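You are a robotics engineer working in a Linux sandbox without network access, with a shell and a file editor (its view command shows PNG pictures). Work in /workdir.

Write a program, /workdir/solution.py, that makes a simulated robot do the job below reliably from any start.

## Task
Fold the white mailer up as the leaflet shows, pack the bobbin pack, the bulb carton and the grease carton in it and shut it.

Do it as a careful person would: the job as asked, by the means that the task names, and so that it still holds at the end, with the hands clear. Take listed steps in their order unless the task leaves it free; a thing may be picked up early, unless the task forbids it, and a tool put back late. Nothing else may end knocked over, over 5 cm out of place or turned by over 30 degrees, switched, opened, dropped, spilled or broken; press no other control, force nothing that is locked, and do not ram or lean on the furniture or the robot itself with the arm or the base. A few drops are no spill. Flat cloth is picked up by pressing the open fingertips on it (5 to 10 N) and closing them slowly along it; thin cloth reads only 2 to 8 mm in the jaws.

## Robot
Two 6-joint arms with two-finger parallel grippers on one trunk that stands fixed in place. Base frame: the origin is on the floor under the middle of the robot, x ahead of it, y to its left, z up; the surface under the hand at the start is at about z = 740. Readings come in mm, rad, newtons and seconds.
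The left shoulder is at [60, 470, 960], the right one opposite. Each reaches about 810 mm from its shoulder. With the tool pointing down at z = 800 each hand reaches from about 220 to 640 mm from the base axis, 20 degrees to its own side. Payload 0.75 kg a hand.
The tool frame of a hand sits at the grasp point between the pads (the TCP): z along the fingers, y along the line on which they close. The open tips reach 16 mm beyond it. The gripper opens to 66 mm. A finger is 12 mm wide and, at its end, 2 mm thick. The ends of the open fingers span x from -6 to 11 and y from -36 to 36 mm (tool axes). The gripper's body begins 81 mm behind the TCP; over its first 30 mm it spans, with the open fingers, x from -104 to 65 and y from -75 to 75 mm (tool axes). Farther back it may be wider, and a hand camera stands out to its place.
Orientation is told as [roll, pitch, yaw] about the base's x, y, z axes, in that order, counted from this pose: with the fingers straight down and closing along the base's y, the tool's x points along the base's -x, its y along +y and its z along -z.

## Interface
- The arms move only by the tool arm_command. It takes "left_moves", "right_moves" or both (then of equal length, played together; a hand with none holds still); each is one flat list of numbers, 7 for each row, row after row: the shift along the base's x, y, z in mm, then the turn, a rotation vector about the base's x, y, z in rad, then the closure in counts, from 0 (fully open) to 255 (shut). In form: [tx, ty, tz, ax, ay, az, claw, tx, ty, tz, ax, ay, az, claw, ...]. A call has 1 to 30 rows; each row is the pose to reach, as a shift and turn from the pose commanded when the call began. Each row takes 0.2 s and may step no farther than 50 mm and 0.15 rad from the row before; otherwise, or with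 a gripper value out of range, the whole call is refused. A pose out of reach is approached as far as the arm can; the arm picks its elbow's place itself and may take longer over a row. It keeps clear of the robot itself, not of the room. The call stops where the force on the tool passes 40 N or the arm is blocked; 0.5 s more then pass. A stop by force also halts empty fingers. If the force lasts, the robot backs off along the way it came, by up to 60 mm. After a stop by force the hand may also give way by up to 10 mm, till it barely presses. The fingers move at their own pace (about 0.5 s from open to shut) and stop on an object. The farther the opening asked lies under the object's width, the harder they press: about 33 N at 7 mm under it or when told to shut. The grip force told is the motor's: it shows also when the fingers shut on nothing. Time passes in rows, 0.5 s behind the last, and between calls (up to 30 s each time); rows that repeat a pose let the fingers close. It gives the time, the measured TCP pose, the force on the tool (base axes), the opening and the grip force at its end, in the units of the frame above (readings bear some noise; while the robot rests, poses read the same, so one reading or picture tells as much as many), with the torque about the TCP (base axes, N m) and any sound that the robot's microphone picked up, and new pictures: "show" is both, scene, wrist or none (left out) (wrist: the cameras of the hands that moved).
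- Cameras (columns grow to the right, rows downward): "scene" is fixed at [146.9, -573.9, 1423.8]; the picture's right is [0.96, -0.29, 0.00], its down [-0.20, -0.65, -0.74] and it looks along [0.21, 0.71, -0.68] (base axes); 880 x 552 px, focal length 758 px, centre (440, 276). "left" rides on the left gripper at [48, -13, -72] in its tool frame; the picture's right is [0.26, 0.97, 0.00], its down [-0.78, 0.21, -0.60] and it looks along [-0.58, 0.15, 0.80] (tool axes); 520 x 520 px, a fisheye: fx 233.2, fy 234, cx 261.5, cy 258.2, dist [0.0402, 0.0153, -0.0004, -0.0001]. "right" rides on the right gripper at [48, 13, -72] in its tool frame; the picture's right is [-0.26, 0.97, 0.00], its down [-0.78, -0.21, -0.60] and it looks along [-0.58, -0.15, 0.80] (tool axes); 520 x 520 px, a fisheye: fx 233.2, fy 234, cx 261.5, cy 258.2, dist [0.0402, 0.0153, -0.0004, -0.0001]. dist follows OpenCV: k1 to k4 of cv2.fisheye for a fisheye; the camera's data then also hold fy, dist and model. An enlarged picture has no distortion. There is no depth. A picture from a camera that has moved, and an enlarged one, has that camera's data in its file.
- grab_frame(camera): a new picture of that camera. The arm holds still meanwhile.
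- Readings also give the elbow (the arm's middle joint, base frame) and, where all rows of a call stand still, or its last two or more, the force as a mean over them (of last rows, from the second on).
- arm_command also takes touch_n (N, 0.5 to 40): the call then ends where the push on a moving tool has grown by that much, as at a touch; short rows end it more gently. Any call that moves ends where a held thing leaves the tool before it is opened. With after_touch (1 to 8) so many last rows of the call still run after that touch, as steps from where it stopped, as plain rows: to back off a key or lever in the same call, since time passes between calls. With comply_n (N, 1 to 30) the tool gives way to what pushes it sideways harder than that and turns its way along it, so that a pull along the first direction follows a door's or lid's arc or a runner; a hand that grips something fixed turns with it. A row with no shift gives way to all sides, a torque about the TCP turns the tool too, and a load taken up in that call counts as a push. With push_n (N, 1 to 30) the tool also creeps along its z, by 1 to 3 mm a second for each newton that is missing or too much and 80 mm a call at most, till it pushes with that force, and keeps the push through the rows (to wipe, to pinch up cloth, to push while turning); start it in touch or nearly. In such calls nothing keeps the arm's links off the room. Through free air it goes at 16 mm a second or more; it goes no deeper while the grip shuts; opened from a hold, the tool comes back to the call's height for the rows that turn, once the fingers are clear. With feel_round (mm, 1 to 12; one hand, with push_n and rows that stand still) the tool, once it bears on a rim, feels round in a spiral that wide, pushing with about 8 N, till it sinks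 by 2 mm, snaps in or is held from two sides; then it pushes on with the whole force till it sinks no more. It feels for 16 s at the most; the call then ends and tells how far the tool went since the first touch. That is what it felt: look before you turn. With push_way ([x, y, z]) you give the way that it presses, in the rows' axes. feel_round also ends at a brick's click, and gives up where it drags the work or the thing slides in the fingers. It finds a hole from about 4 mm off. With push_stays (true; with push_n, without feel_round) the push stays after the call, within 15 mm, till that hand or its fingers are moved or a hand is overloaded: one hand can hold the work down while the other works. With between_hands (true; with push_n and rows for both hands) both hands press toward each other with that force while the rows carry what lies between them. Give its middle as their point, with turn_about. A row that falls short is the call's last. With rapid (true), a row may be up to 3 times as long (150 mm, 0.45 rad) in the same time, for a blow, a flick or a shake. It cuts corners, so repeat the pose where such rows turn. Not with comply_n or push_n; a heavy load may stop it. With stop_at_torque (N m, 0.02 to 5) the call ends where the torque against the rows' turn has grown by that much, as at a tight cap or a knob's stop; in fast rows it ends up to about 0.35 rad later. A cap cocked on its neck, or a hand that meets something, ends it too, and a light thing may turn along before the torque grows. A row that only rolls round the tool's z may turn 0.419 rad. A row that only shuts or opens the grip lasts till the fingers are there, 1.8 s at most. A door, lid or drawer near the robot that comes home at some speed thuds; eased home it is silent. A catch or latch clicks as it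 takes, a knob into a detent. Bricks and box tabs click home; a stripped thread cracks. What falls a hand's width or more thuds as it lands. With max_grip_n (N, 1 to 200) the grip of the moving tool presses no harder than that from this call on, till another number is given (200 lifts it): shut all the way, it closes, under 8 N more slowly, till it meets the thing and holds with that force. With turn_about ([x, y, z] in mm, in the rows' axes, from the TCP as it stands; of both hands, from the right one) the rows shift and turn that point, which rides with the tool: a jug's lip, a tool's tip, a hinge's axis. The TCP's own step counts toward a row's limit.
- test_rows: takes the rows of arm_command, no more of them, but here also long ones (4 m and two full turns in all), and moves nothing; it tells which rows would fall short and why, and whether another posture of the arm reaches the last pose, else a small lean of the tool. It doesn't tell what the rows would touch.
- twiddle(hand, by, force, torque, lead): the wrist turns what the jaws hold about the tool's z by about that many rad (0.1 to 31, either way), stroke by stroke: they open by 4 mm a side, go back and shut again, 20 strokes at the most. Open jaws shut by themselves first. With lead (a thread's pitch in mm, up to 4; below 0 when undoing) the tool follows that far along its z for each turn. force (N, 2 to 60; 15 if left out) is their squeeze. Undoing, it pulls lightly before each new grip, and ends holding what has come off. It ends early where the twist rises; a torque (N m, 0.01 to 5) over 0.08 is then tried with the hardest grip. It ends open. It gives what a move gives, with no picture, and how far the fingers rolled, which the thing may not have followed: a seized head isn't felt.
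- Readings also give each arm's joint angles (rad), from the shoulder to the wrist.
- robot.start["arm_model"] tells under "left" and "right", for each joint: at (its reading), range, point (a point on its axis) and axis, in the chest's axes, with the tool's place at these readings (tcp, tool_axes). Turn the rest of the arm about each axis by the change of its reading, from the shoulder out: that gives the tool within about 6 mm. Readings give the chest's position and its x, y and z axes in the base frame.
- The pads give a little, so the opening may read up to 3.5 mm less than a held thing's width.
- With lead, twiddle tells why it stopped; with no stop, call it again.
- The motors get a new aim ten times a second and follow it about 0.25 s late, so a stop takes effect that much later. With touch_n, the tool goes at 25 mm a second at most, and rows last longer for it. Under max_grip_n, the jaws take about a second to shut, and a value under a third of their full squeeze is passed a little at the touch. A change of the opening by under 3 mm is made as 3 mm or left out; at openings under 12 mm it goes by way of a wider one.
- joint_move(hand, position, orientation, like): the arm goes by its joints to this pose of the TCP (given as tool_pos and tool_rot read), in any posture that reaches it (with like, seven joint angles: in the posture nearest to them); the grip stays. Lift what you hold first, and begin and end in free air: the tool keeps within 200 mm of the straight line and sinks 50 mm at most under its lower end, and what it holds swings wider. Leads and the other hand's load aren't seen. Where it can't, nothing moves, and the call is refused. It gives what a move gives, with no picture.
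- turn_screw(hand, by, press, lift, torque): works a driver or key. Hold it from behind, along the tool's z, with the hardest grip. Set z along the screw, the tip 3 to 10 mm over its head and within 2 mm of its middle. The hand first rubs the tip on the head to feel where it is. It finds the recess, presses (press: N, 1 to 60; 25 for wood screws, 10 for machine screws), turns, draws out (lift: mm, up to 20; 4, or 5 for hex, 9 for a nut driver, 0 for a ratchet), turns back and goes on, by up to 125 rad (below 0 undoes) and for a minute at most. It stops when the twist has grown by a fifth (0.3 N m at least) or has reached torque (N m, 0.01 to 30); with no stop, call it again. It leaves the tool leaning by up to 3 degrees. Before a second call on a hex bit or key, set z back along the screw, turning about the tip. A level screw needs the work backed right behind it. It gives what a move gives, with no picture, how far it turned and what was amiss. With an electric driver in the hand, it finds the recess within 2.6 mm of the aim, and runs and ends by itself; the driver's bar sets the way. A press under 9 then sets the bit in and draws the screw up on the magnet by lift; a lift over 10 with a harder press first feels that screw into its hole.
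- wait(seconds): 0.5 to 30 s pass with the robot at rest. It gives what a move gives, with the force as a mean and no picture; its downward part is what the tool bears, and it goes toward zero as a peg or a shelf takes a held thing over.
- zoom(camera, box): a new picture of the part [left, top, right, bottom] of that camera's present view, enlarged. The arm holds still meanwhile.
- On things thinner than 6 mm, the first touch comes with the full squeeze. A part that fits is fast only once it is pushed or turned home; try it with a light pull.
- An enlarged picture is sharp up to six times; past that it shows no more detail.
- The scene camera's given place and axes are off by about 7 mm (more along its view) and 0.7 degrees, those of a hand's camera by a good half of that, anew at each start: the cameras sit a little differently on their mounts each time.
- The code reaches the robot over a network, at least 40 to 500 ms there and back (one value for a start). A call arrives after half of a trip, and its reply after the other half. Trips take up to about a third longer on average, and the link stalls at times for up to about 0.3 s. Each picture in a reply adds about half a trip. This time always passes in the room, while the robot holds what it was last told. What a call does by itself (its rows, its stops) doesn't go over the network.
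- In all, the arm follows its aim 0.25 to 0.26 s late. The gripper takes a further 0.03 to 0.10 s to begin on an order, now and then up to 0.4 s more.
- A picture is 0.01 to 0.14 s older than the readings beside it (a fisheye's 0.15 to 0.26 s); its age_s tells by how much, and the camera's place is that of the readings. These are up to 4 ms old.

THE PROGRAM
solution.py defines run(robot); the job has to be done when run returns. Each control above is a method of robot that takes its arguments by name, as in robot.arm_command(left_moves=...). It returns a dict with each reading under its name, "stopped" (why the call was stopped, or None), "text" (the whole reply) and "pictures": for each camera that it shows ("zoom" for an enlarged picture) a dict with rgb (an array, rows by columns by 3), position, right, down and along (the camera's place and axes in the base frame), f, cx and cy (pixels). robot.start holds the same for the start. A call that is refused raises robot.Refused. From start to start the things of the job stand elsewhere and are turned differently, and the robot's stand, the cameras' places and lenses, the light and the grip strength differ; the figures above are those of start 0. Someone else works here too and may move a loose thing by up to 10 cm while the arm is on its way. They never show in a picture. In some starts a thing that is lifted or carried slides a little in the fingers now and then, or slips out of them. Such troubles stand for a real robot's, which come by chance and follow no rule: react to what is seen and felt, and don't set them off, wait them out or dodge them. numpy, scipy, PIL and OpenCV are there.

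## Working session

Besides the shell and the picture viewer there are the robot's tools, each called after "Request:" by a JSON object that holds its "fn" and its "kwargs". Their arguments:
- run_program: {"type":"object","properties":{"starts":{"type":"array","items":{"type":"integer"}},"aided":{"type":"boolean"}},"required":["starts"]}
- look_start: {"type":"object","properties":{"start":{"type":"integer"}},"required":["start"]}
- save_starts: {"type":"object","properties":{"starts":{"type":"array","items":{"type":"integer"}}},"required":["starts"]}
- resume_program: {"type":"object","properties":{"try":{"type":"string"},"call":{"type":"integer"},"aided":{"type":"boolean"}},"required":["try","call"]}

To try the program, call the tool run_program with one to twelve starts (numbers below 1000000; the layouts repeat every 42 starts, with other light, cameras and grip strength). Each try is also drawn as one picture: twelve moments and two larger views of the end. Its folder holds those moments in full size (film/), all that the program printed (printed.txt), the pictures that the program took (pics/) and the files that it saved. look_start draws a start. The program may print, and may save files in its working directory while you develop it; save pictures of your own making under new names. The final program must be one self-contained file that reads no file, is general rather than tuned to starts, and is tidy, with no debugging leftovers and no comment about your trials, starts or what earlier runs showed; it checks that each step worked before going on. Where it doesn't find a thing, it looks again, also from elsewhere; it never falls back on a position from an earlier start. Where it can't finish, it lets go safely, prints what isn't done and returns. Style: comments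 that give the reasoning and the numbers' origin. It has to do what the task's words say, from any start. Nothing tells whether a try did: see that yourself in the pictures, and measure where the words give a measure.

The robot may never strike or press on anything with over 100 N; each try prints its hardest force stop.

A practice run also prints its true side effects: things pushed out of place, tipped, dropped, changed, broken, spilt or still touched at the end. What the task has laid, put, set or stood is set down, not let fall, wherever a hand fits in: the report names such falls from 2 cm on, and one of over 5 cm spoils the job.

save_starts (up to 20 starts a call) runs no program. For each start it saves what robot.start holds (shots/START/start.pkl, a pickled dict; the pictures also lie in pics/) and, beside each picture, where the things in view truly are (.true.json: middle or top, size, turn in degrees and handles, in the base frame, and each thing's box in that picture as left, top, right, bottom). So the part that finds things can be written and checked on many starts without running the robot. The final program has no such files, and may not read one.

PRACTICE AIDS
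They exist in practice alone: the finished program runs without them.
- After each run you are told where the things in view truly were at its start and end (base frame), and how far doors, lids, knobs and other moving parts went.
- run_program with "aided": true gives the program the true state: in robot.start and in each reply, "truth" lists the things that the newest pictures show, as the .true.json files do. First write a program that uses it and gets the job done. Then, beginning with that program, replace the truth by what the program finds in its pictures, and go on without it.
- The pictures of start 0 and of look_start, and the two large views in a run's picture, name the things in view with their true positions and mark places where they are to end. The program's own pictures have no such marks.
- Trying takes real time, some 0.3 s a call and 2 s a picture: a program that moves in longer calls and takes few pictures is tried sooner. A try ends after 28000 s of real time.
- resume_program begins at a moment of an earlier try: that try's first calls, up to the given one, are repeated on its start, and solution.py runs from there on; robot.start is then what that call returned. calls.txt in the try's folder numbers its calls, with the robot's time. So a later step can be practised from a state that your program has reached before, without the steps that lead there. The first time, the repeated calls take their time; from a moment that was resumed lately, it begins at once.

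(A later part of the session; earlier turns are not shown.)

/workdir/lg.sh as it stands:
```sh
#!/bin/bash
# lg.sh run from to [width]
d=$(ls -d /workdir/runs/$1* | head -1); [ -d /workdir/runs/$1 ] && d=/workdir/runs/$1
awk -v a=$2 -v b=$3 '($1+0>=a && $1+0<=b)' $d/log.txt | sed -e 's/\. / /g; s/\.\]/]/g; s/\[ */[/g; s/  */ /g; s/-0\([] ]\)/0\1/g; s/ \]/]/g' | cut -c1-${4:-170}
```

Request:
{"fn": "run_program", "kwargs": {"starts": [13,20,14,30,6,37], "aided": true}}

```text
start 13: the program ran to its end; ended at 1911 s after 696 calls; force stops 0; side effects: none; picture: runs/097_start13/film.png
truly, at the start (base frame, mm): white mailer middle [413.0, 257.0, 741.0], turned -59.0 degrees; bobbin pack middle [336.0, 53.0, 748.0], turned -105.0 degrees; white mailer inside top [416.0, 259.0, 743.0], turned -59.0 degrees; bulb carton middle [538.0, -7.0, 753.0], turned 1.0 degrees; grease carton middle [529.0, -111.0, 750.0], turned 31.0 degrees; white mailer left outer wall middle [356.0, 351.0, 741.0], turned to -0.0 degrees (shut 90.0, open 0.0); white mailer left front ear middle [291.0, 304.0, 741.0], turned to -0.0 degrees (shut 90.0, open 0.0); white mailer left wall top middle [340.0, 376.0, 741.0], turned to 0.0 degrees (shut 90.0, open 0.0); white mailer front wall middle [344.0, 215.0, 741.0], turned to 0.0 degrees (shut 90.0, open 0.0); white mailer left back ear middle [427.0, 386.0, 741.0], turned to 0.0 degrees (shut 90.0, open 0.0); white mailer back wall middle [482.0, 299.0, 741.0], turned to -0.0 degrees (shut 90.0, open 0.0); white mailer left inner wall middle [325.0, 401.0, 741.0], turned to 0.0 degrees (shut 90.0, open 0.0); white mailer right outer wall middle [470.0, 163.0, 741.0], turned to -0.0 degrees (shut 90.0, open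 0.0); white mailer left lid wing middle [503.0, 418.0, 741.0], turned to 0.0 degrees (shut 90.0, open 0.0); white mailer right front ear middle [399.0, 127.0, 741.0], turned to -0.0 degrees (shut 90.0, open 0.0); white mailer lid middle [549.0, 340.0, 741.0], turned to -0.0 degrees (shut 90.0, open 0.0)
truly, at the end (base frame, mm): white mailer middle [364.0, 17.0, 741.0], turned -82.0 degrees; white mailer right wall top middle [375.0, -62.0, 795.0], turned to 86.9 degrees (shut 90.0, open 0.0); white mailer right outer wall middle [375.0, -65.0, 768.0], turned to 89.5 degrees (shut 90.0, open 0.0); white mailer right inner wall middle [374.0, -58.0, 769.0], turned to 92.3 degrees (shut 90.0, open 0.0); white mailer right lid wing middle [374.0, -54.0, 773.0], turned to 91.4 degrees (shut 90.0, open 0.0); white mailer lid middle [364.0, 17.0, 792.0], turned to 91.3 degrees (shut 90.0, open 0.0); white mailer front wall middle [310.0, 10.0, 768.0], turned to 89.3 degrees (shut 90.0, open 0.0); white mailer tuck flap middle [313.0, 10.0, 767.0], turned to 88.2 degrees (shut 90.0, open 0.0); white mailer left wall top middle [352.0, 97.0, 795.0], turned to 81.6 degrees (shut 90.0, open 0.0); white mailer left outer wall middle [352.0, 100.0, 768.0], turned to 89.5 degrees (shut 90.0, open 0.0); white mailer left inner wall middle [353.0, 93.0, 769.0], turned to 97.6 degrees (shut 90.0, open 0.0); white mailer left lid wing middle [354.0, 89.0, 773.0], turned to 89.0 degrees (shut 90.0, open 0.0); white mailer back wall middle [416.0, 25.0, 768.0], turned to 91.2 degrees (shut 90.0, open 0.0)
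truly, parts that move: white mailer left outer wall turns from 90 (shut) to 0 (open) degrees: -0 at the start, -0.2 to 90.2 on the way, 89.5 at the end; white mailer left front ear turns from 90 (shut) to 0 (open) degrees: -0 at the start, -22.7 to 142.1 on the way, 89.5 at the end; white mailer left wall top turns from 90 (shut) to 0 (open) degrees: 0 at the start, 0 to 99.1 on the way, 81.6 at the end; white mailer front wall turns from 90 (shut) to 0 (open) degrees: 0 at the start, 0 to 146.3 on the way, 89.3 at the end; white mailer left back ear turns from 90 (shut) to 0 (open) degrees: 0 at the start, -27.8 to 140.8 on the way, 89.5 at the end; white mailer back wall turns from 90 (shut) to 0 (open) degrees: -0 at the start, -0.1 to 148.1 on the way, 91.2 at the end; white mailer left inner wall turns from 90 (shut) to 0 (open) degrees: 0 at the start, 0 to 109.4 on the way, 97.6 at the end; white mailer right outer wall turns from 90 (shut) to 0 (open) degrees: -0 at the start, -0.2 to 90.5 on the way, 89.5 at the end
53   cal [413.  251.9 -59.2] [ 0.  -5.1 -0.2] 0.49 [18]
182   cal [315.2 116.8 -84.9] [-0.8 -3.2 -0.9] 0.58 [18, 14]
696 1:62 2:191 3:261 4:312 5:343 6:362 7:400 8:425 9:472 10:522 11:542 12:559 13:579 14:617 15:636 16:658 17:692 front89 back91 lid91 flap88 feL90 beL90 oL90 tL82 iL98 wL89 feR90 beR90 oR90 tR87 iR92 wR91

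start 20: the program ran to its end; ended at 3697 s after 1211 calls; force stops 0; side effects: none; picture: runs/097_start20/film.png
truly, at the start (base frame, mm): white mailer middle [413.0, 266.0, 741.0], turned -93.0 degrees; bobbin pack middle [307.0, -29.0, 748.0], turned 68.0 degrees; white mailer inside top [417.0, 266.0, 743.0], turned -93.0 degrees; bulb carton middle [464.0, 18.0, 753.0], turned -118.0 degrees; grease carton middle [454.0, -61.0, 750.0], turned 59.0 degrees; white mailer left outer wall middle [420.0, 376.0, 741.0], turned to -0.0 degrees (shut 90.0, open 0.0); white mailer left wall top middle [421.0, 406.0, 741.0], turned to 0.0 degrees (shut 90.0, open 0.0); white mailer left front ear middle [340.0, 374.0, 741.0], turned to -0.0 degrees (shut 90.0, open 0.0); white mailer front wall middle [333.0, 271.0, 741.0], turned to 0.0 degrees (shut 90.0, open 0.0); white mailer left back ear middle [498.0, 365.0, 741.0], turned to 0.0 degrees (shut 90.0, open 0.0); white mailer back wall middle [494.0, 262.0, 741.0], turned to -0.0 degrees (shut 90.0, open 0.0); white mailer right inner wall middle [403.0, 98.0, 741.0], turned to 0.0 degrees (shut 90.0, open 0.0); white mailer left inner wall middle [423.0, 435.0, 741.0], turned to 0.0 degrees (shut 90.0, open 0.0); white mailer right wall top middle [405.0, 127.0, 741.0], turned to 0.0 degrees (shut 90.0, open 0.0); white mailer right front ear middle [328.0, 168.0, 741.0], turned to -0.0 degrees (shut 90.0, open 0.0); white mailer right outer wall middle [407.0, 157.0, 741.0], turned to -0.0 degrees (shut 90.0, open 0.0)
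truly, at the end (base frame, mm): white mailer middle [365.0, 60.0, 741.0], turned -55.0 degrees; bobbin pack middle [371.0, 64.0, 751.0], turned 125.0 degrees; white mailer inside top [368.0, 62.0, 743.0], turned -55.0 degrees; bulb carton middle [313.0, -131.0, 753.0], turned -120.0 degrees; grease carton middle [433.0, -136.0, 750.0], turned -74.0 degrees; white mailer left lid wing middle [357.0, 166.0, 848.0], turned to -0.7 degrees (shut 90.0, open 0.0); white mailer tuck flap middle [409.0, 91.0, 922.0], turned to 0.1 degrees (shut 90.0, open 0.0); white mailer lid middle [409.0, 91.0, 847.0], turned to 0.5 degrees (shut 90.0, open 0.0); white mailer left wall top middle [318.0, 126.0, 795.0], turned to 87.8 degrees (shut 90.0, open 0.0); white mailer right lid wing middle [462.0, 17.0, 848.0], turned to 0.2 degrees (shut 90.0, open 0.0); white mailer right wall top middle [411.0, -6.0, 795.0], turned to 85.5 degrees (shut 90.0, open 0.0); white mailer left outer wall middle [316.0, 128.0, 768.0], turned to 89.5 degrees (shut 90.0, open 0.0); white mailer left inner wall middle [321.0, 122.0, 769.0], turned to 91.5 degrees (shut 90.0, open 0.0); white mailer right front ear middle [386.0, -23.0, 767.0], turned to 89.5 degrees (shut 90.0, open 0.0); white mailer front wall middle [320.0, 29.0, 768.0], turned to 89.6 degrees (shut 90.0, open 0.0); white mailer right inner wall middle [408.0, -3.0, 769.0], turned to 93.7 degrees (shut 90.0, open 0.0)
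truly, parts that move: white mailer left outer wall turns from 90 (shut) to 0 (open) degrees: -0 at the start, -0.2 to 90.5 on the way, 89.5 at the end; white mailer left wall top turns from 90 (shut) to 0 (open) degrees: 0 at the start, 0 to 99.1 on the way, 87.8 at the end; white mailer left front ear turns from 90 (shut) to 0 (open) degrees: -0 at the start, -25.7 to 146 on the way, 89.5 at the end; white mailer front wall turns from 90 (shut) to 0 (open) degrees: 0 at the start, 0 to 147.3 on the way, 89.6 at the end; white mailer left back ear turns from 90 (shut) to 0 (open) degrees: 0 at the start, -29.4 to 138.3 on the way, 89.5 at the end; white mailer back wall turns from 90 (shut) to 0 (open) degrees: -0 at the start, -0.1 to 148.6 on the way, 89.4 at the end; white mailer right inner wall turns from 90 (shut) to 0 (open) degrees: 0 at the start, 0 to 109.7 on the way, 93.7 at the end; white mailer left inner wall turns from 90 (shut) to 0 (open) degrees: 0 at the start, 0 to 109.1 on the way, 91.5 at the end
51   cal [415.2 265.4 -93.5] [ 2.2 -0.6 -0.5] 0.68 [18]
178   cal [315.2 111.1 -85.2] [ 2.2  0.1 -0.2] 0.8 [18, 14]
677 Trying again: the bulb carton is not packed.
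858 Trying again: the bulb carton is not packed.
1030 Trying again: the bulb carton is not packed.
1211 UNFINISHED the bulb carton is not packed
1211 1:60 2:187 3:235 4:274 5:317 6:336 7:372 8:397 9:442 10:494 11:511 front90 back89 feL90 beL90 oL90 tL88 iL92 feR90 beR90 oR90 tR86 iR94

start 14: the program ran to its end; ended at 1793 s after 650 calls; force stops 0; side effects: none; picture: runs/097_start14/film.png
truly, at the start (base frame, mm): white mailer middle [290.0, 262.0, 741.0], turned -65.0 degrees; bobbin pack middle [475.0, -99.0, 748.0], turned -77.0 degrees; white mailer inside top [294.0, 263.0, 743.0], turned -65.0 degrees; bulb carton middle [391.0, -37.0, 753.0], turned 9.0 degrees; grease carton middle [321.0, -23.0, 750.0], turned 13.0 degrees; white mailer back wall middle [363.0, 296.0, 741.0], turned to -0.0 degrees (shut 90.0, open 0.0); white mailer lid middle [434.0, 330.0, 741.0], turned to -0.0 degrees (shut 90.0, open 0.0); white mailer left lid wing middle [396.0, 413.0, 741.0], turned to 0.0 degrees (shut 90.0, open 0.0); white mailer left back ear middle [318.0, 389.0, 741.0], turned to 0.0 degrees (shut 90.0, open 0.0); white mailer right lid wing middle [474.0, 248.0, 741.0], turned to 0.0 degrees (shut 90.0, open 0.0); white mailer tuck flap middle [502.0, 362.0, 741.0], turned to -0.0 degrees (shut 90.0, open 0.0); white mailer right back ear middle [406.0, 202.0, 741.0], turned to 0.0 degrees (shut 90.0, open 0.0); white mailer left outer wall middle [243.0, 361.0, 741.0], turned to -0.0 degrees (shut 90.0, open 0.0); white mailer right outer wall middle [337.0, 162.0, 741.0], turned to -0.0 degrees (shut 90.0, open 0.0); white mailer left wall top middle [230.0, 388.0, 741.0], turned to 0.0 degrees (shut 90.0, open 0.0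); white mailer right wall top middle [350.0, 135.0, 741.0], turned to 0.0 degrees (shut 90.0, open 0.0)
truly, at the end (base frame, mm): white mailer middle [374.0, 13.0, 741.0], turned -83.0 degrees; white mailer right wall top middle [383.0, -67.0, 795.0], turned to 87.4 degrees (shut 90.0, open 0.0); white mailer right outer wall middle [384.0, -70.0, 768.0], turned to 89.5 degrees (shut 90.0, open 0.0); white mailer right inner wall middle [383.0, -63.0, 769.0], turned to 91.8 degrees (shut 90.0, open 0.0); white mailer right lid wing middle [382.0, -59.0, 773.0], turned to 88.8 degrees (shut 90.0, open 0.0); white mailer lid middle [374.0, 13.0, 792.0], turned to 91.3 degrees (shut 90.0, open 0.0); white mailer front wall middle [320.0, 6.0, 768.0], turned to 89.3 degrees (shut 90.0, open 0.0); white mailer tuck flap middle [323.0, 7.0, 767.0], turned to 88.2 degrees (shut 90.0, open 0.0); white mailer left wall top middle [364.0, 92.0, 795.0], turned to 81.3 degrees (shut 90.0, open 0.0); white mailer left outer wall middle [364.0, 95.0, 768.0], turned to 89.5 degrees (shut 90.0, open 0.0); white mailer left inner wall middle [365.0, 88.0, 770.0], turned to 97.9 degrees (shut 90.0, open 0.0); white mailer back wall middle [427.0, 19.0, 768.0], turned to 91.2 degrees (shut 90.0, open 0.0); white mailer left lid wing middle [366.0, 84.0, 773.0], turned to 89.4 degrees (shut 90.0, open 0.0); mailer leaflet middle [709.0, 290.0, 873.0], turned -90.0 degrees
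truly, parts that move: white mailer back wall turns from 90 (shut) to 0 (open) degrees: -0 at the start, -0.1 to 147.5 on the way, 91.2 at the end; white mailer lid turns from 90 (shut) to 0 (open) degrees: -0 at the start, -1.5 to 91.3 on the way, 91.3 at the end; white mailer left lid wing turns from 90 (shut) to 0 (open) degrees: 0 at the start, -14.8 to 149.9 on the way, 89.4 at the end; white mailer left back ear turns from 90 (shut) to 0 (open) degrees: 0 at the start, -27.3 to 141.7 on the way, 89.5 at the end; white mailer right lid wing turns from 90 (shut) to 0 (open) degrees: 0 at the start, -1.4 to 147.2 on the way, 88.8 at the end; white mailer tuck flap turns from 90 (shut) to 0 (open) degrees: -0 at the start, -0.5 to 119 on the way, 88.2 at the end; white mailer right back ear turns from 90 (shut) to 0 (open) degrees: 0 at the start, -27.3 to 143.3 on the way, 89.5 at the end; white mailer left outer wall turns from 90 (shut) to 0 (open) degrees: -0 at the start, -0.7 to 90.5 on the way, 89.5 at the end
51   cal [291.7 260.1 -64.8] [ 1.7 -1.9  0.2] 1.13 [18]
168   cal [314.3 120.5 -85.7] [ 2.3 -0.5  0.3] 1.08 [18, 14]
650 1:60 2:177 3:224 4:277 5:309 6:327 7:365 8:390 9:433 10:483 11:505 12:524 13:542 14:574 15:593 16:615 17:646 front89 back91 lid91 flap88 feL90 beL90 oL90 tL81 iL98 wL89 feR90 beR90 oR90 tR87 iR92 wR89

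start 30: the program ran to its end; ended at 875 s after 287 calls; force stops 0; side effects: none; picture: runs/097_start30/film.png
truly, at the start (base frame, mm): white mailer middle [350.0, 214.0, 741.0], turned -76.0 degrees; bobbin pack middle [334.0, -58.0, 748.0], turned 115.0 degrees; white mailer inside top [354.0, 215.0, 743.0], turned -76.0 degrees; bulb carton middle [472.0, -35.0, 753.0], turned 45.0 degrees; grease carton middle [454.0, -134.0, 750.0], turned -124.0 degrees; white mailer front wall middle [272.0, 194.0, 741.0], turned to 0.0 degrees (shut 90.0, open 0.0); white mailer right front ear middle [299.0, 94.0, 741.0], turned to -0.0 degrees (shut 90.0, open 0.0); white mailer right outer wall middle [378.0, 108.0, 741.0], turned to -0.0 degrees (shut 90.0, open 0.0); white mailer right wall top middle [385.0, 79.0, 741.0], turned to 0.0 degrees (shut 90.0, open 0.0); white mailer back wall middle [428.0, 235.0, 741.0], turned to -0.0 degrees (shut 90.0, open 0.0); white mailer left front ear middle [248.0, 295.0, 741.0], turned to -0.0 degrees (shut 90.0, open 0.0); white mailer left outer wall middle [323.0, 321.0, 741.0], turned to -0.0 degrees (shut 90.0, open 0.0); white mailer right back ear middle [453.0, 134.0, 741.0], turned to 0.0 degrees (shut 90.0, open 0.0); white mailer right inner wall middle [392.0, 51.0, 741.0], turned to 0.0 degrees (shut 90.0, open 0.0); white mailer left wall top middle [315.0, 350.0, 741.0], turned to 0.0 degrees (shut 90.0, open 0.0); white mailer left back ear middle [401.0, 334.0, 741.0], turned to 0.0 degrees (shut 90.0, open 0.0)
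truly, at the end (base frame, mm): white mailer middle [413.0, 133.0, 770.0], turned -87.0 degrees; bobbin pack middle [537.0, -85.0, 748.0], turned 135.0 degrees; white mailer inside top [417.0, 134.0, 769.0], turned -87.0 degrees; bulb carton middle [298.0, -145.0, 753.0], turned -90.0 degrees; grease carton middle [454.0, -134.0, 750.0], turned -124.0 degrees; white mailer right front ear middle [356.0, 27.0, 817.0], turned to 1.1 degrees (shut 90.0, open 0.0); white mailer left front ear middle [345.0, 234.0, 817.0], turned to 0.0 degrees (shut 90.0, open 0.0); white mailer front wall middle [350.0, 130.0, 818.0], turned to 16.9 degrees (shut 90.0, open 0.0); white mailer left inner wall middle [406.0, 302.0, 772.0], turned to 0.6 degrees (shut 90.0, open 0.0); white mailer right inner wall middle [421.0, -36.0, 770.0], turned to -0.6 degrees (shut 90.0, open 0.0); white mailer right wall top middle [420.0, -6.0, 770.0], turned to -0.6 degrees (shut 90.0, open 0.0); white mailer left wall top middle [407.0, 273.0, 771.0], turned to 0.8 degrees (shut 90.0, open 0.0); white mailer right outer wall middle [418.0, 24.0, 770.0], turned to 0.3 degrees (shut 90.0, open 0.0); white mailer left outer wall middle [408.0, 243.0, 770.0], turned to 0.8 degrees (shut 90.0, open 0.0); white mailer right back ear middle [489.0, 34.0, 742.0], turned to 0.1 degrees (shut 90.0, open 0.0); white mailer left back ear middle [480.0, 240.0, 742.0], turned to 0.0 degrees (shut 90.0, open 0.0)
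truly, parts that move: white mailer front wall turns from 90 (shut) to 0 (open) degrees: 0 at the start, 0 to 42.3 on the way, 16.9 at the end; white mailer right front ear turns from 90 (shut) to 0 (open) degrees: -0 at the start, -0 to 1.4 on the way, 1.1 at the end; white mailer right outer wall turns from 90 (shut) to 0 (open) degrees: -0 at the start, -6.2 to 1.6 on the way, 0.3 at the end; white mailer right wall top turns from 90 (shut) to 0 (open) degrees: 0 at the start, -3.3 to 0.9 on the way, -0.6 at the end; white mailer back wall turns from 90 (shut) to 0 (open) degrees: -0 at the start, -0 to 78 on the way, 32.4 at the end; white mailer left front ear turns from 90 (shut) to 0 (open) degrees: -0 at the start, -0 to 0.1 on the way, 0 at the end; white mailer left outer wall turns from 90 (shut) to 0 (open) degrees: -0 at the start, -0 to 0.8 on the way, 0.8 at the end; white mailer right back ear turns from 90 (shut) to 0 (open) degrees: 0 at the start, 0 to 0.2 on the way, 0.1 at the end
51   cal [343.9 211.1 -75.5] [-6.1 -2.9  0.5] 0.53 [18]
164   cal [310.8 115.4 -83.8] [-6.2 -1.6  0.2] 0.54 [18, 14]
245 Trying again: the mailer does not look as it should.
263 Trying again: the mailer is not in sight.
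275 Trying again: the mailer is not in sight.
287 UNFINISHED the mailer is not in sight
287 1:60 2:173 3:219 front17 back32 wL51

start 6: the program ran to its end; ended at 1816 s after 647 calls; force stops 0; side effects: none; picture: runs/097_start6/film.png
truly, at the start (base frame, mm): white mailer middle [396.0, 310.0, 741.0], turned -61.0 degrees; bobbin pack middle [460.0, -108.0, 748.0], turned -137.0 degrees; white mailer inside top [399.0, 312.0, 743.0], turned -61.0 degrees; bulb carton middle [313.0, -62.0, 753.0], turned 93.0 degrees; grease carton middle [475.0, 9.0, 750.0], turned -102.0 degrees; white mailer left back ear middle [414.0, 439.0, 741.0], turned to 0.0 degrees (shut 90.0, open 0.0); white mailer back wall middle [466.0, 350.0, 741.0], turned to -0.0 degrees (shut 90.0, open 0.0); white mailer left outer wall middle [342.0, 406.0, 741.0], turned to -0.0 degrees (shut 90.0, open 0.0); white mailer left wall top middle [327.0, 432.0, 741.0], turned to 0.0 degrees (shut 90.0, open 0.0); white mailer left lid wing middle [491.0, 468.0, 741.0], turned to 0.0 degrees (shut 90.0, open 0.0); white mailer left inner wall middle [313.0, 457.0, 741.0], turned to 0.0 degrees (shut 90.0, open 0.0); white mailer lid middle [535.0, 388.0, 741.0], turned to -0.0 degrees (shut 90.0, open 0.0); white mailer left front ear middle [276.0, 361.0, 741.0], turned to -0.0 degrees (shut 90.0, open 0.0); white mailer front wall middle [326.0, 271.0, 741.0], turned to 0.0 degrees (shut 90.0, open 0.0); white mailer right back ear middle [516.0, 259.0, 741.0], turned to 0.0 degrees (shut 90.0, open 0.0); white mailer right outer wall middle [450.0, 214.0, 741.0], turned to -0.0 degrees (shut 90.0, open 0.0)
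truly, at the end (base frame, mm): white mailer middle [369.0, 12.0, 741.0], turned -85.0 degrees; white mailer right wall top middle [375.0, -68.0, 795.0], turned to 86.5 degrees (shut 90.0, open 0.0); white mailer right outer wall middle [375.0, -71.0, 768.0], turned to 89.5 degrees (shut 90.0, open 0.0); white mailer right inner wall middle [375.0, -64.0, 769.0], turned to 92.7 degrees (shut 90.0, open 0.0); white mailer right lid wing middle [375.0, -60.0, 773.0], turned to 89.7 degrees (shut 90.0, open 0.0); white mailer lid middle [369.0, 12.0, 792.0], turned to 91.3 degrees (shut 90.0, open 0.0); white mailer front wall middle [314.0, 7.0, 768.0], turned to 89.3 degrees (shut 90.0, open 0.0); white mailer tuck flap middle [317.0, 8.0, 767.0], turned to 88.2 degrees (shut 90.0, open 0.0); white mailer left wall top middle [362.0, 92.0, 795.0], turned to 85.4 degrees (shut 90.0, open 0.0); white mailer left outer wall middle [362.0, 95.0, 768.0], turned to 89.5 degrees (shut 90.0, open 0.0); white mailer left inner wall middle [362.0, 88.0, 769.0], turned to 93.8 degrees (shut 90.0, open 0.0); white mailer back wall middle [422.0, 16.0, 768.0], turned to 91.2 degrees (shut 90.0, open 0.0); white mailer left lid wing middle [363.0, 84.0, 773.0], turned to 90.0 degrees (shut 90.0, open 0.0)
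truly, parts that move: white mailer left back ear turns from 90 (shut) to 0 (open) degrees: 0 at the start, -25.1 to 141.5 on the way, 89.5 at the end; white mailer back wall turns from 90 (shut) to 0 (open) degrees: -0 at the start, -0.1 to 146.8 on the way, 91.2 at the end; white mailer left outer wall turns from 90 (shut) to 0 (open) degrees: -0 at the start, -0.2 to 90.5 on the way, 89.5 at the end; white mailer left wall top turns from 90 (shut) to 0 (open) degrees: 0 at the start, 0 to 99.1 on the way, 85.4 at the end; white mailer left lid wing turns from 90 (shut) to 0 (open) degrees: 0 at the start, -16.2 to 151.9 on the way, 90 at the end; white mailer left inner wall turns from 90 (shut) to 0 (open) degrees: 0 at the start, -0.1 to 109.5 on the way, 93.8 at the end; white mailer lid turns from 90 (shut) to 0 (open) degrees: -0 at the start, -0.9 to 91.3 on the way, 91.3 at the end; white mailer left front ear turns from 90 (shut) to 0 (open) degrees: -0 at the start, -23.6 to 141.9 on the way, 89.5 at the end
50   cal [388.7 310.5 -60.2] [-7.3  0.5  0.8] 0.65 [18]
168   cal [315.1 118.4 -86.5] [-4.9  1.4  0.5] 0.7 [18, 14]
647 1:59 2:177 3:227 4:279 5:311 6:329 7:366 8:391 9:434 10:487 11:502 12:518 13:533 14:567 15:590 16:612 17:643 front89 back91 lid91 flap88 feL90 beL90 oL90 tL85 iL94 wL90 feR90 beR90 oR90 tR86 iR93 wR90

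start 37: the program ran to its end; ended at 1927 s after 670 calls; force stops 0; side effects: none; picture: runs/097_start37/film.png
truly, at the start (base frame, mm): white mailer middle [402.0, 243.0, 741.0], turned -81.0 degrees; bobbin pack middle [308.0, -141.0, 748.0], turned -13.0 degrees; white mailer inside top [406.0, 244.0, 743.0], turned -81.0 degrees; bulb carton middle [425.0, -38.0, 753.0], turned 119.0 degrees; grease carton middle [430.0, -166.0, 750.0], turned 166.0 degrees; white mailer right front ear middle [339.0, 129.0, 741.0], turned to -0.0 degrees (shut 90.0, open 0.0); white mailer right inner wall middle [427.0, 76.0, 741.0], turned to 0.0 degrees (shut 90.0, open 0.0); white mailer right wall top middle [423.0, 105.0, 741.0], turned to 0.0 degrees (shut 90.0, open 0.0); white mailer right outer wall middle [419.0, 135.0, 741.0], turned to -0.0 degrees (shut 90.0, open 0.0); white mailer left outer wall middle [385.0, 352.0, 741.0], turned to -0.0 degrees (shut 90.0, open 0.0); white mailer left wall top middle [381.0, 382.0, 741.0], turned to 0.0 degrees (shut 90.0, open 0.0); white mailer front wall middle [323.0, 231.0, 741.0], turned to 0.0 degrees (shut 90.0, open 0.0); white mailer back wall middle [482.0, 255.0, 741.0], turned to -0.0 degrees (shut 90.0, open 0.0); white mailer left front ear middle [308.0, 334.0, 741.0], turned to -0.0 degrees (shut 90.0, open 0.0); white mailer left back ear middle [465.0, 357.0, 741.0], turned to 0.0 degrees (shut 90.0, open 0.0); white mailer left inner wall middle [377.0, 411.0, 741.0], turned to 0.0 degrees (shut 90.0, open 0.0)
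truly, at the end (base frame, mm): white mailer middle [361.0, 24.0, 741.0], turned -83.0 degrees; white mailer inside top [365.0, 25.0, 743.0], turned -83.0 degrees; white mailer right wall top middle [371.0, -55.0, 795.0], turned to 86.1 degrees (shut 90.0, open 0.0); white mailer right outer wall middle [372.0, -59.0, 768.0], turned to 89.5 degrees (shut 90.0, open 0.0); white mailer right inner wall middle [371.0, -51.0, 769.0], turned to 93.1 degrees (shut 90.0, open 0.0); white mailer right lid wing middle [370.0, -46.0, 773.0], turned to 92.4 degrees (shut 90.0, open 0.0); white mailer left wall top middle [352.0, 104.0, 795.0], turned to 81.5 degrees (shut 90.0, open 0.0); white mailer lid middle [362.0, 25.0, 792.0], turned to 91.4 degrees (shut 90.0, open 0.0); white mailer left outer wall middle [351.0, 107.0, 768.0], turned to 89.5 degrees (shut 90.0, open 0.0); white mailer front wall middle [308.0, 18.0, 768.0], turned to 89.4 degrees (shut 90.0, open 0.0); white mailer tuck flap middle [311.0, 18.0, 767.0], turned to 88.1 degrees (shut 90.0, open 0.0); white mailer left inner wall middle [352.0, 100.0, 770.0], turned to 97.7 degrees (shut 90.0, open 0.0); white mailer left lid wing middle [353.0, 96.0, 773.0], turned to 88.8 degrees (shut 90.0, open 0.0); white mailer back wall middle [415.0, 31.0, 768.0], turned to 91.1 degrees (shut 90.0, open 0.0)
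truly, parts that move: white mailer right front ear turns from 90 (shut) to 0 (open) degrees: -0 at the start, -20.6 to 138.4 on the way, 89.5 at the end; white mailer right inner wall turns from 90 (shut) to 0 (open) degrees: 0 at the start, 0 to 109.7 on the way, 93.1 at the end; white mailer right wall top turns from 90 (shut) to 0 (open) degrees: 0 at the start, -1.1 to 88.2 on the way, 86.1 at the end; white mailer right outer wall turns from 90 (shut) to 0 (open) degrees: -0 at the start, -0.2 to 90.5 on the way, 89.5 at the end; white mailer left outer wall turns from 90 (shut) to 0 (open) degrees: -0 at the start, -0.2 to 90.4 on the way, 89.5 at the end; white mailer left wall top turns from 90 (shut) to 0 (open) degrees: 0 at the start, 0 to 98.7 on the way, 81.5 at the end; white mailer front wall turns from 90 (shut) to 0 (open) degrees: 0 at the start, 0 to 145.5 on the way, 89.4 at the end; white mailer back wall turns from 90 (shut) to 0 (open) degrees: -0 at the start, -0 to 147.1 on the way, 91.1 at the end
52   cal [399.9 241.8 -81.2] [-2.1 -1.2 -0.2] 0.5 [18]
153   cal [313.3 117.6 -85.7] [-1.7 -0.4  0.3] 0.57 [18, 14]
670 1:61 2:162 3:208 4:273 5:302 6:319 7:356 8:381 9:426 10:476 11:499 12:515 13:537 14:575 15:598 16:632 17:666 front89 back91 lid91 flap88 feL90 beL90 oL90 tL82 iL98 wL89 feR90 beR90 oR90 tR86 iR93 wR92
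```

```bash
cd /workdir && ls && wc -l src/*.py && ./lg.sh 097_start20 505 560
```

```text
b.sh
c.sh
dev
lf.sh
lg.sh
pics
runs
shots
solution.py
src
start0
tmp
   369 src/p1_core.py
   123 src/p2_mailer.py
   269 src/p3_vision.py
   150 src/p4_room.py
   244 src/p5_cell.py
   382 src/p6_hands.py
   640 src/p7_job.py
    17 src/p8_run.py
  2194 total
505 JUMP bobbin pack [0 2 16] to [557.0, -137.0, 765.0]
505 pick r[270.9 39.1 20.8] g46 F[-1 12 -6] [-1 -2 0] t0 front90 back89 feL90 beL90 oL90 tL88 iL92 feR90 beR90 oR90 tR86 iR94
506 put r[27.7 -12 98.7] g46 F[9 -14 1] [-1 -2 0] t0 front90 back89 feL90 beL90 oL90 tL88 iL92 feR90 beR90 oR90 tR86 iR94
507 put r[2.5 5.1 80.9] g46 F[8 -15 0] [-1 -2 0] t0 front90 back89 feL90 beL90 oL90 tL88 iL92 feR90 beR90 oR90 tR86 iR94
508 put r[2.6 4.1 28.4] g46 F[-1 3 2] [-1 -2 0] t0 front90 back89 feL90 beL90 oL90 tL88 iL92 feR90 beR90 oR90 tR86 iR94 BOB:2:8:35
509 put r[1.3 3.8 10.4] g46 F[-1 2 2] [-1 -2 0] t0 front90 back89 feL90 beL90 oL90 tL88 iL92 feR90 beR90 oR90 tR86 iR94 BOB:1:8:17
510 put r[0 2.1 81.5] g54 F[0 -2 -6] [-1 -2 0] t0 front90 back89 feL90 beL90 oL90 tL88 iL92 feR90 beR90 oR90 tR86 iR94 BOB:0:7:11
511 FIND bobbin pack [372.8 63.4 125.5] err [1.8 -0.6] local [0.2 4 11]
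511 == 11 packing the bulb carton
512 pack r[37 4.7 98.4] g66 F[3 -6 2] [-1 -2 0] t0 front90 back89 feL90 beL90 oL90 tL88 iL92 feR90 beR90 oR90 tR86 iR94
512 SEE pack err [0.1 0 0.2] 
514 pick r[68.7 -77.1 126.4] g66 F[-6 14 -2] [0 0 0] t0 front90 back89 feL90 beL90 oL90 tL88 iL92 feR90 beR90 oR90 tR86 iR94
515 pick r[122.2 -146.5 78.9] g66 F[-3 10 -4] [0 0 0] t0 front90 back89 feL90 beL90 oL90 tL88 iL92 feR90 beR90 oR90 tR86 iR94
516 pick r[125.9 -152.4 75.2] g66 F[-2 10 -4] [0 0 0] t0 front90 back89 feL90 beL90 oL90 tL88 iL92 feR90 beR90 oR90 tR86 iR94
518 lookout l[-203.4 60.5 310.4] g0 F[-8 0 -4] [0 0 0] t0 front90 back89 feL90 beL90 oL90 tL88 iL92 feR90 beR90 oR90 tR86 iR94
519 lookout r[94.7 -145.9 310] g0 F[3 -6 -6] [0 0 0] t0 front90 back89 feL90 beL90 oL90 tL88 iL92 feR90 beR90 oR90 tR86 iR94
522 lookout r[91.7 -145.9 309.2] g0 F[-7 9 3] [0 0 0] t0 front90 back89 feL90 beL90 oL90 tL88 iL92 feR90 beR90 oR90 tR86 iR94
523 lookout l[-201.3 58.8 309.9] g0 F[7 1 3] [0 0 0] t0 front90 back89 feL90 beL90 oL90 tL88 iL92 feR90 beR90 oR90 tR86 iR94
525 FIND bulb carton [314.2 -130.2 60.6] err [1.2 0.8] local [125.5 -153.8 13]
526 withdraw l[-282.8 151 193.8] g62 F[0 -1 4] [0 0 0] t0 front90 back89 feL90 beL90 oL90 tL88 iL92 feR90 beR90 oR90 tR86 iR94
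527 withdraw l[-283.1 153.2 190.1] g66 F[1 -1 4] [0 0 0] t0 front90 back89 feL90 beL90 oL90 tL88 iL92 feR90 beR90 oR90 tR86 iR94
528 pack r[51.5 -73.9 234] g38 F[7 -12 -4] [0 0 0] t0 front90 back89 feL90 beL90 oL90 tL88 iL92 feR90 beR90 oR90 tR86 iR94
529 pack r[38 2.9 102.3] g66 F[-3 2 3] [0 0 0] t0 front90 back89 feL90 beL90 oL90 tL88 iL92 feR90 beR90 oR90 tR86 iR94
529 SEE pack err [0.3 -0.1 0] 
531 pick r[69.5 -81.4 130.9] g66 F[-6 14 -2] [0 0 0] t0 front90 back89 feL90 beL90 oL90 tL88 iL92 feR90 beR90 oR90 tR86 iR94
532 pick r[125.4 -152.4 75.8] g66 F[-2 10 -4] [0 0 0] t0 front90 back89 feL90 beL90 oL90 tL88 iL92 feR90 beR90 oR90 tR86 iR94
533 pick r[126.1 -152.7 76.7] g66 F[0 -6 -2] [0 0 0] t0 front90 back89 feL90 beL90 oL90 tL88 iL92 feR90 beR90 oR90 tR86 iR94
535 lookout l[-202.4 58.6 309.6] g0 F[-7 -2 -4] [0 0 0] t0 front90 back89 feL90 beL90 oL90 tL88 iL92 feR90 beR90 oR90 tR86 iR94
536 lookout r[92.7 -146.3 313.3] g0 F[4 -8 -7] [0 0 0] t0 front90 back89 feL90 beL90 oL90 tL88 iL92 feR90 beR90 oR90 tR86 iR94
539 lookout r[93.1 -145.6 308.5] g0 F[-7 9 4] [0 0 0] t0 front90 back89 feL90 beL90 oL90 tL88 iL92 feR90 beR90 oR90 tR86 iR94
540 lookout l[-202.1 57.8 309.3] g0 F[7 0 4] [0 0 0] t0 front90 back89 feL90 beL90 oL90 tL88 iL92 feR90 beR90 oR90 tR86 iR94
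542 FIND bulb carton [314.6 -130.3 60.2] err [1.6 0.7] local [125.5 -153.7 13]
543 withdraw l[-280.7 150.4 195.8] g64 F[1 0 4] [0 0 0] t0 front90 back89 feL90 beL90 oL90 tL88 iL92 feR90 beR90 oR90 tR86 iR94
544 withdraw l[-284.6 153 190.1] g64 F[2 0 3] [0 0 0] t0 front90 back89 feL90 beL90 oL90 tL88 iL92 feR90 beR90 oR90 tR86 iR94
545 pack r[51.6 -74.4 234.2] g38 F[5 -11 -1] [0 0 0] t0 front90 back89 feL90 beL90 oL90 tL88 iL92 feR90 beR90 oR90 tR86 iR94
546 pack r[36 2.4 104.1] g65 F[-2 2 4] [0 0 0] t0 front90 back89 feL90 beL90 oL90 tL88 iL92 feR90 beR90 oR90 tR86 iR94
546 SEE pack err [0.3 -0.8 0.1] 
548 pick r[69.3 -78.9 131.3] g65 F[-5 11 -2] [0 1 0] t0 front90 back89 feL90 beL90 oL90 tL88 iL92 feR90 beR90 oR90 tR86 iR94
549 pick r[124.2 -148.5 76.8] g65 F[-2 11 -4] [0 1 0] t0 front90 back89 feL90 beL90 oL90 tL88 iL92 feR90 beR90 oR90 tR86 iR94
550 pick r[124.8 -151.5 76.1] g65 F[-2 10 -4] [0 1 0] t0 front90 back89 feL90 beL90 oL90 tL88 iL92 feR90 beR90 oR90 tR86 iR94
552 lookout l[-203.5 58.5 308.1] g0 F[-7 0 -5] [0 1 0] t0 front90 back89 feL90 beL90 oL90 tL88 iL92 feR90 beR90 oR90 tR86 iR94
553 lookout r[92.7 -146.9 310.2] g0 F[4 -7 -5] [0 1 0] t0 front90 back89 feL90 beL90 oL90 tL88 iL92 feR90 beR90 oR90 tR86 iR94
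556 lookout r[89.9 -145.8 311.5] g0 F[-6 9 4] [0 1 0] t0 front90 back89 feL90 beL90 oL90 tL88 iL92 feR90 beR90 oR90 tR86 iR94
557 lookout l[-203.3 59.3 310.8] g0 F[7 1 3] [0 1 0] t0 front90 back89 feL90 beL90 oL90 tL88 iL92 feR90 beR90 oR90 tR86 iR94
559 FIND bulb carton [315 -130.3 60.9] err [2 0.7] local [124.9 -153.3 13]
560 withdraw l[-282.6 149.8 194.3] g64 F[1 0 3] [0 1 0] t0 front90 back89 feL90 beL90 oL90 tL88 iL92 feR90 beR90 oR90 tR86 iR94
```

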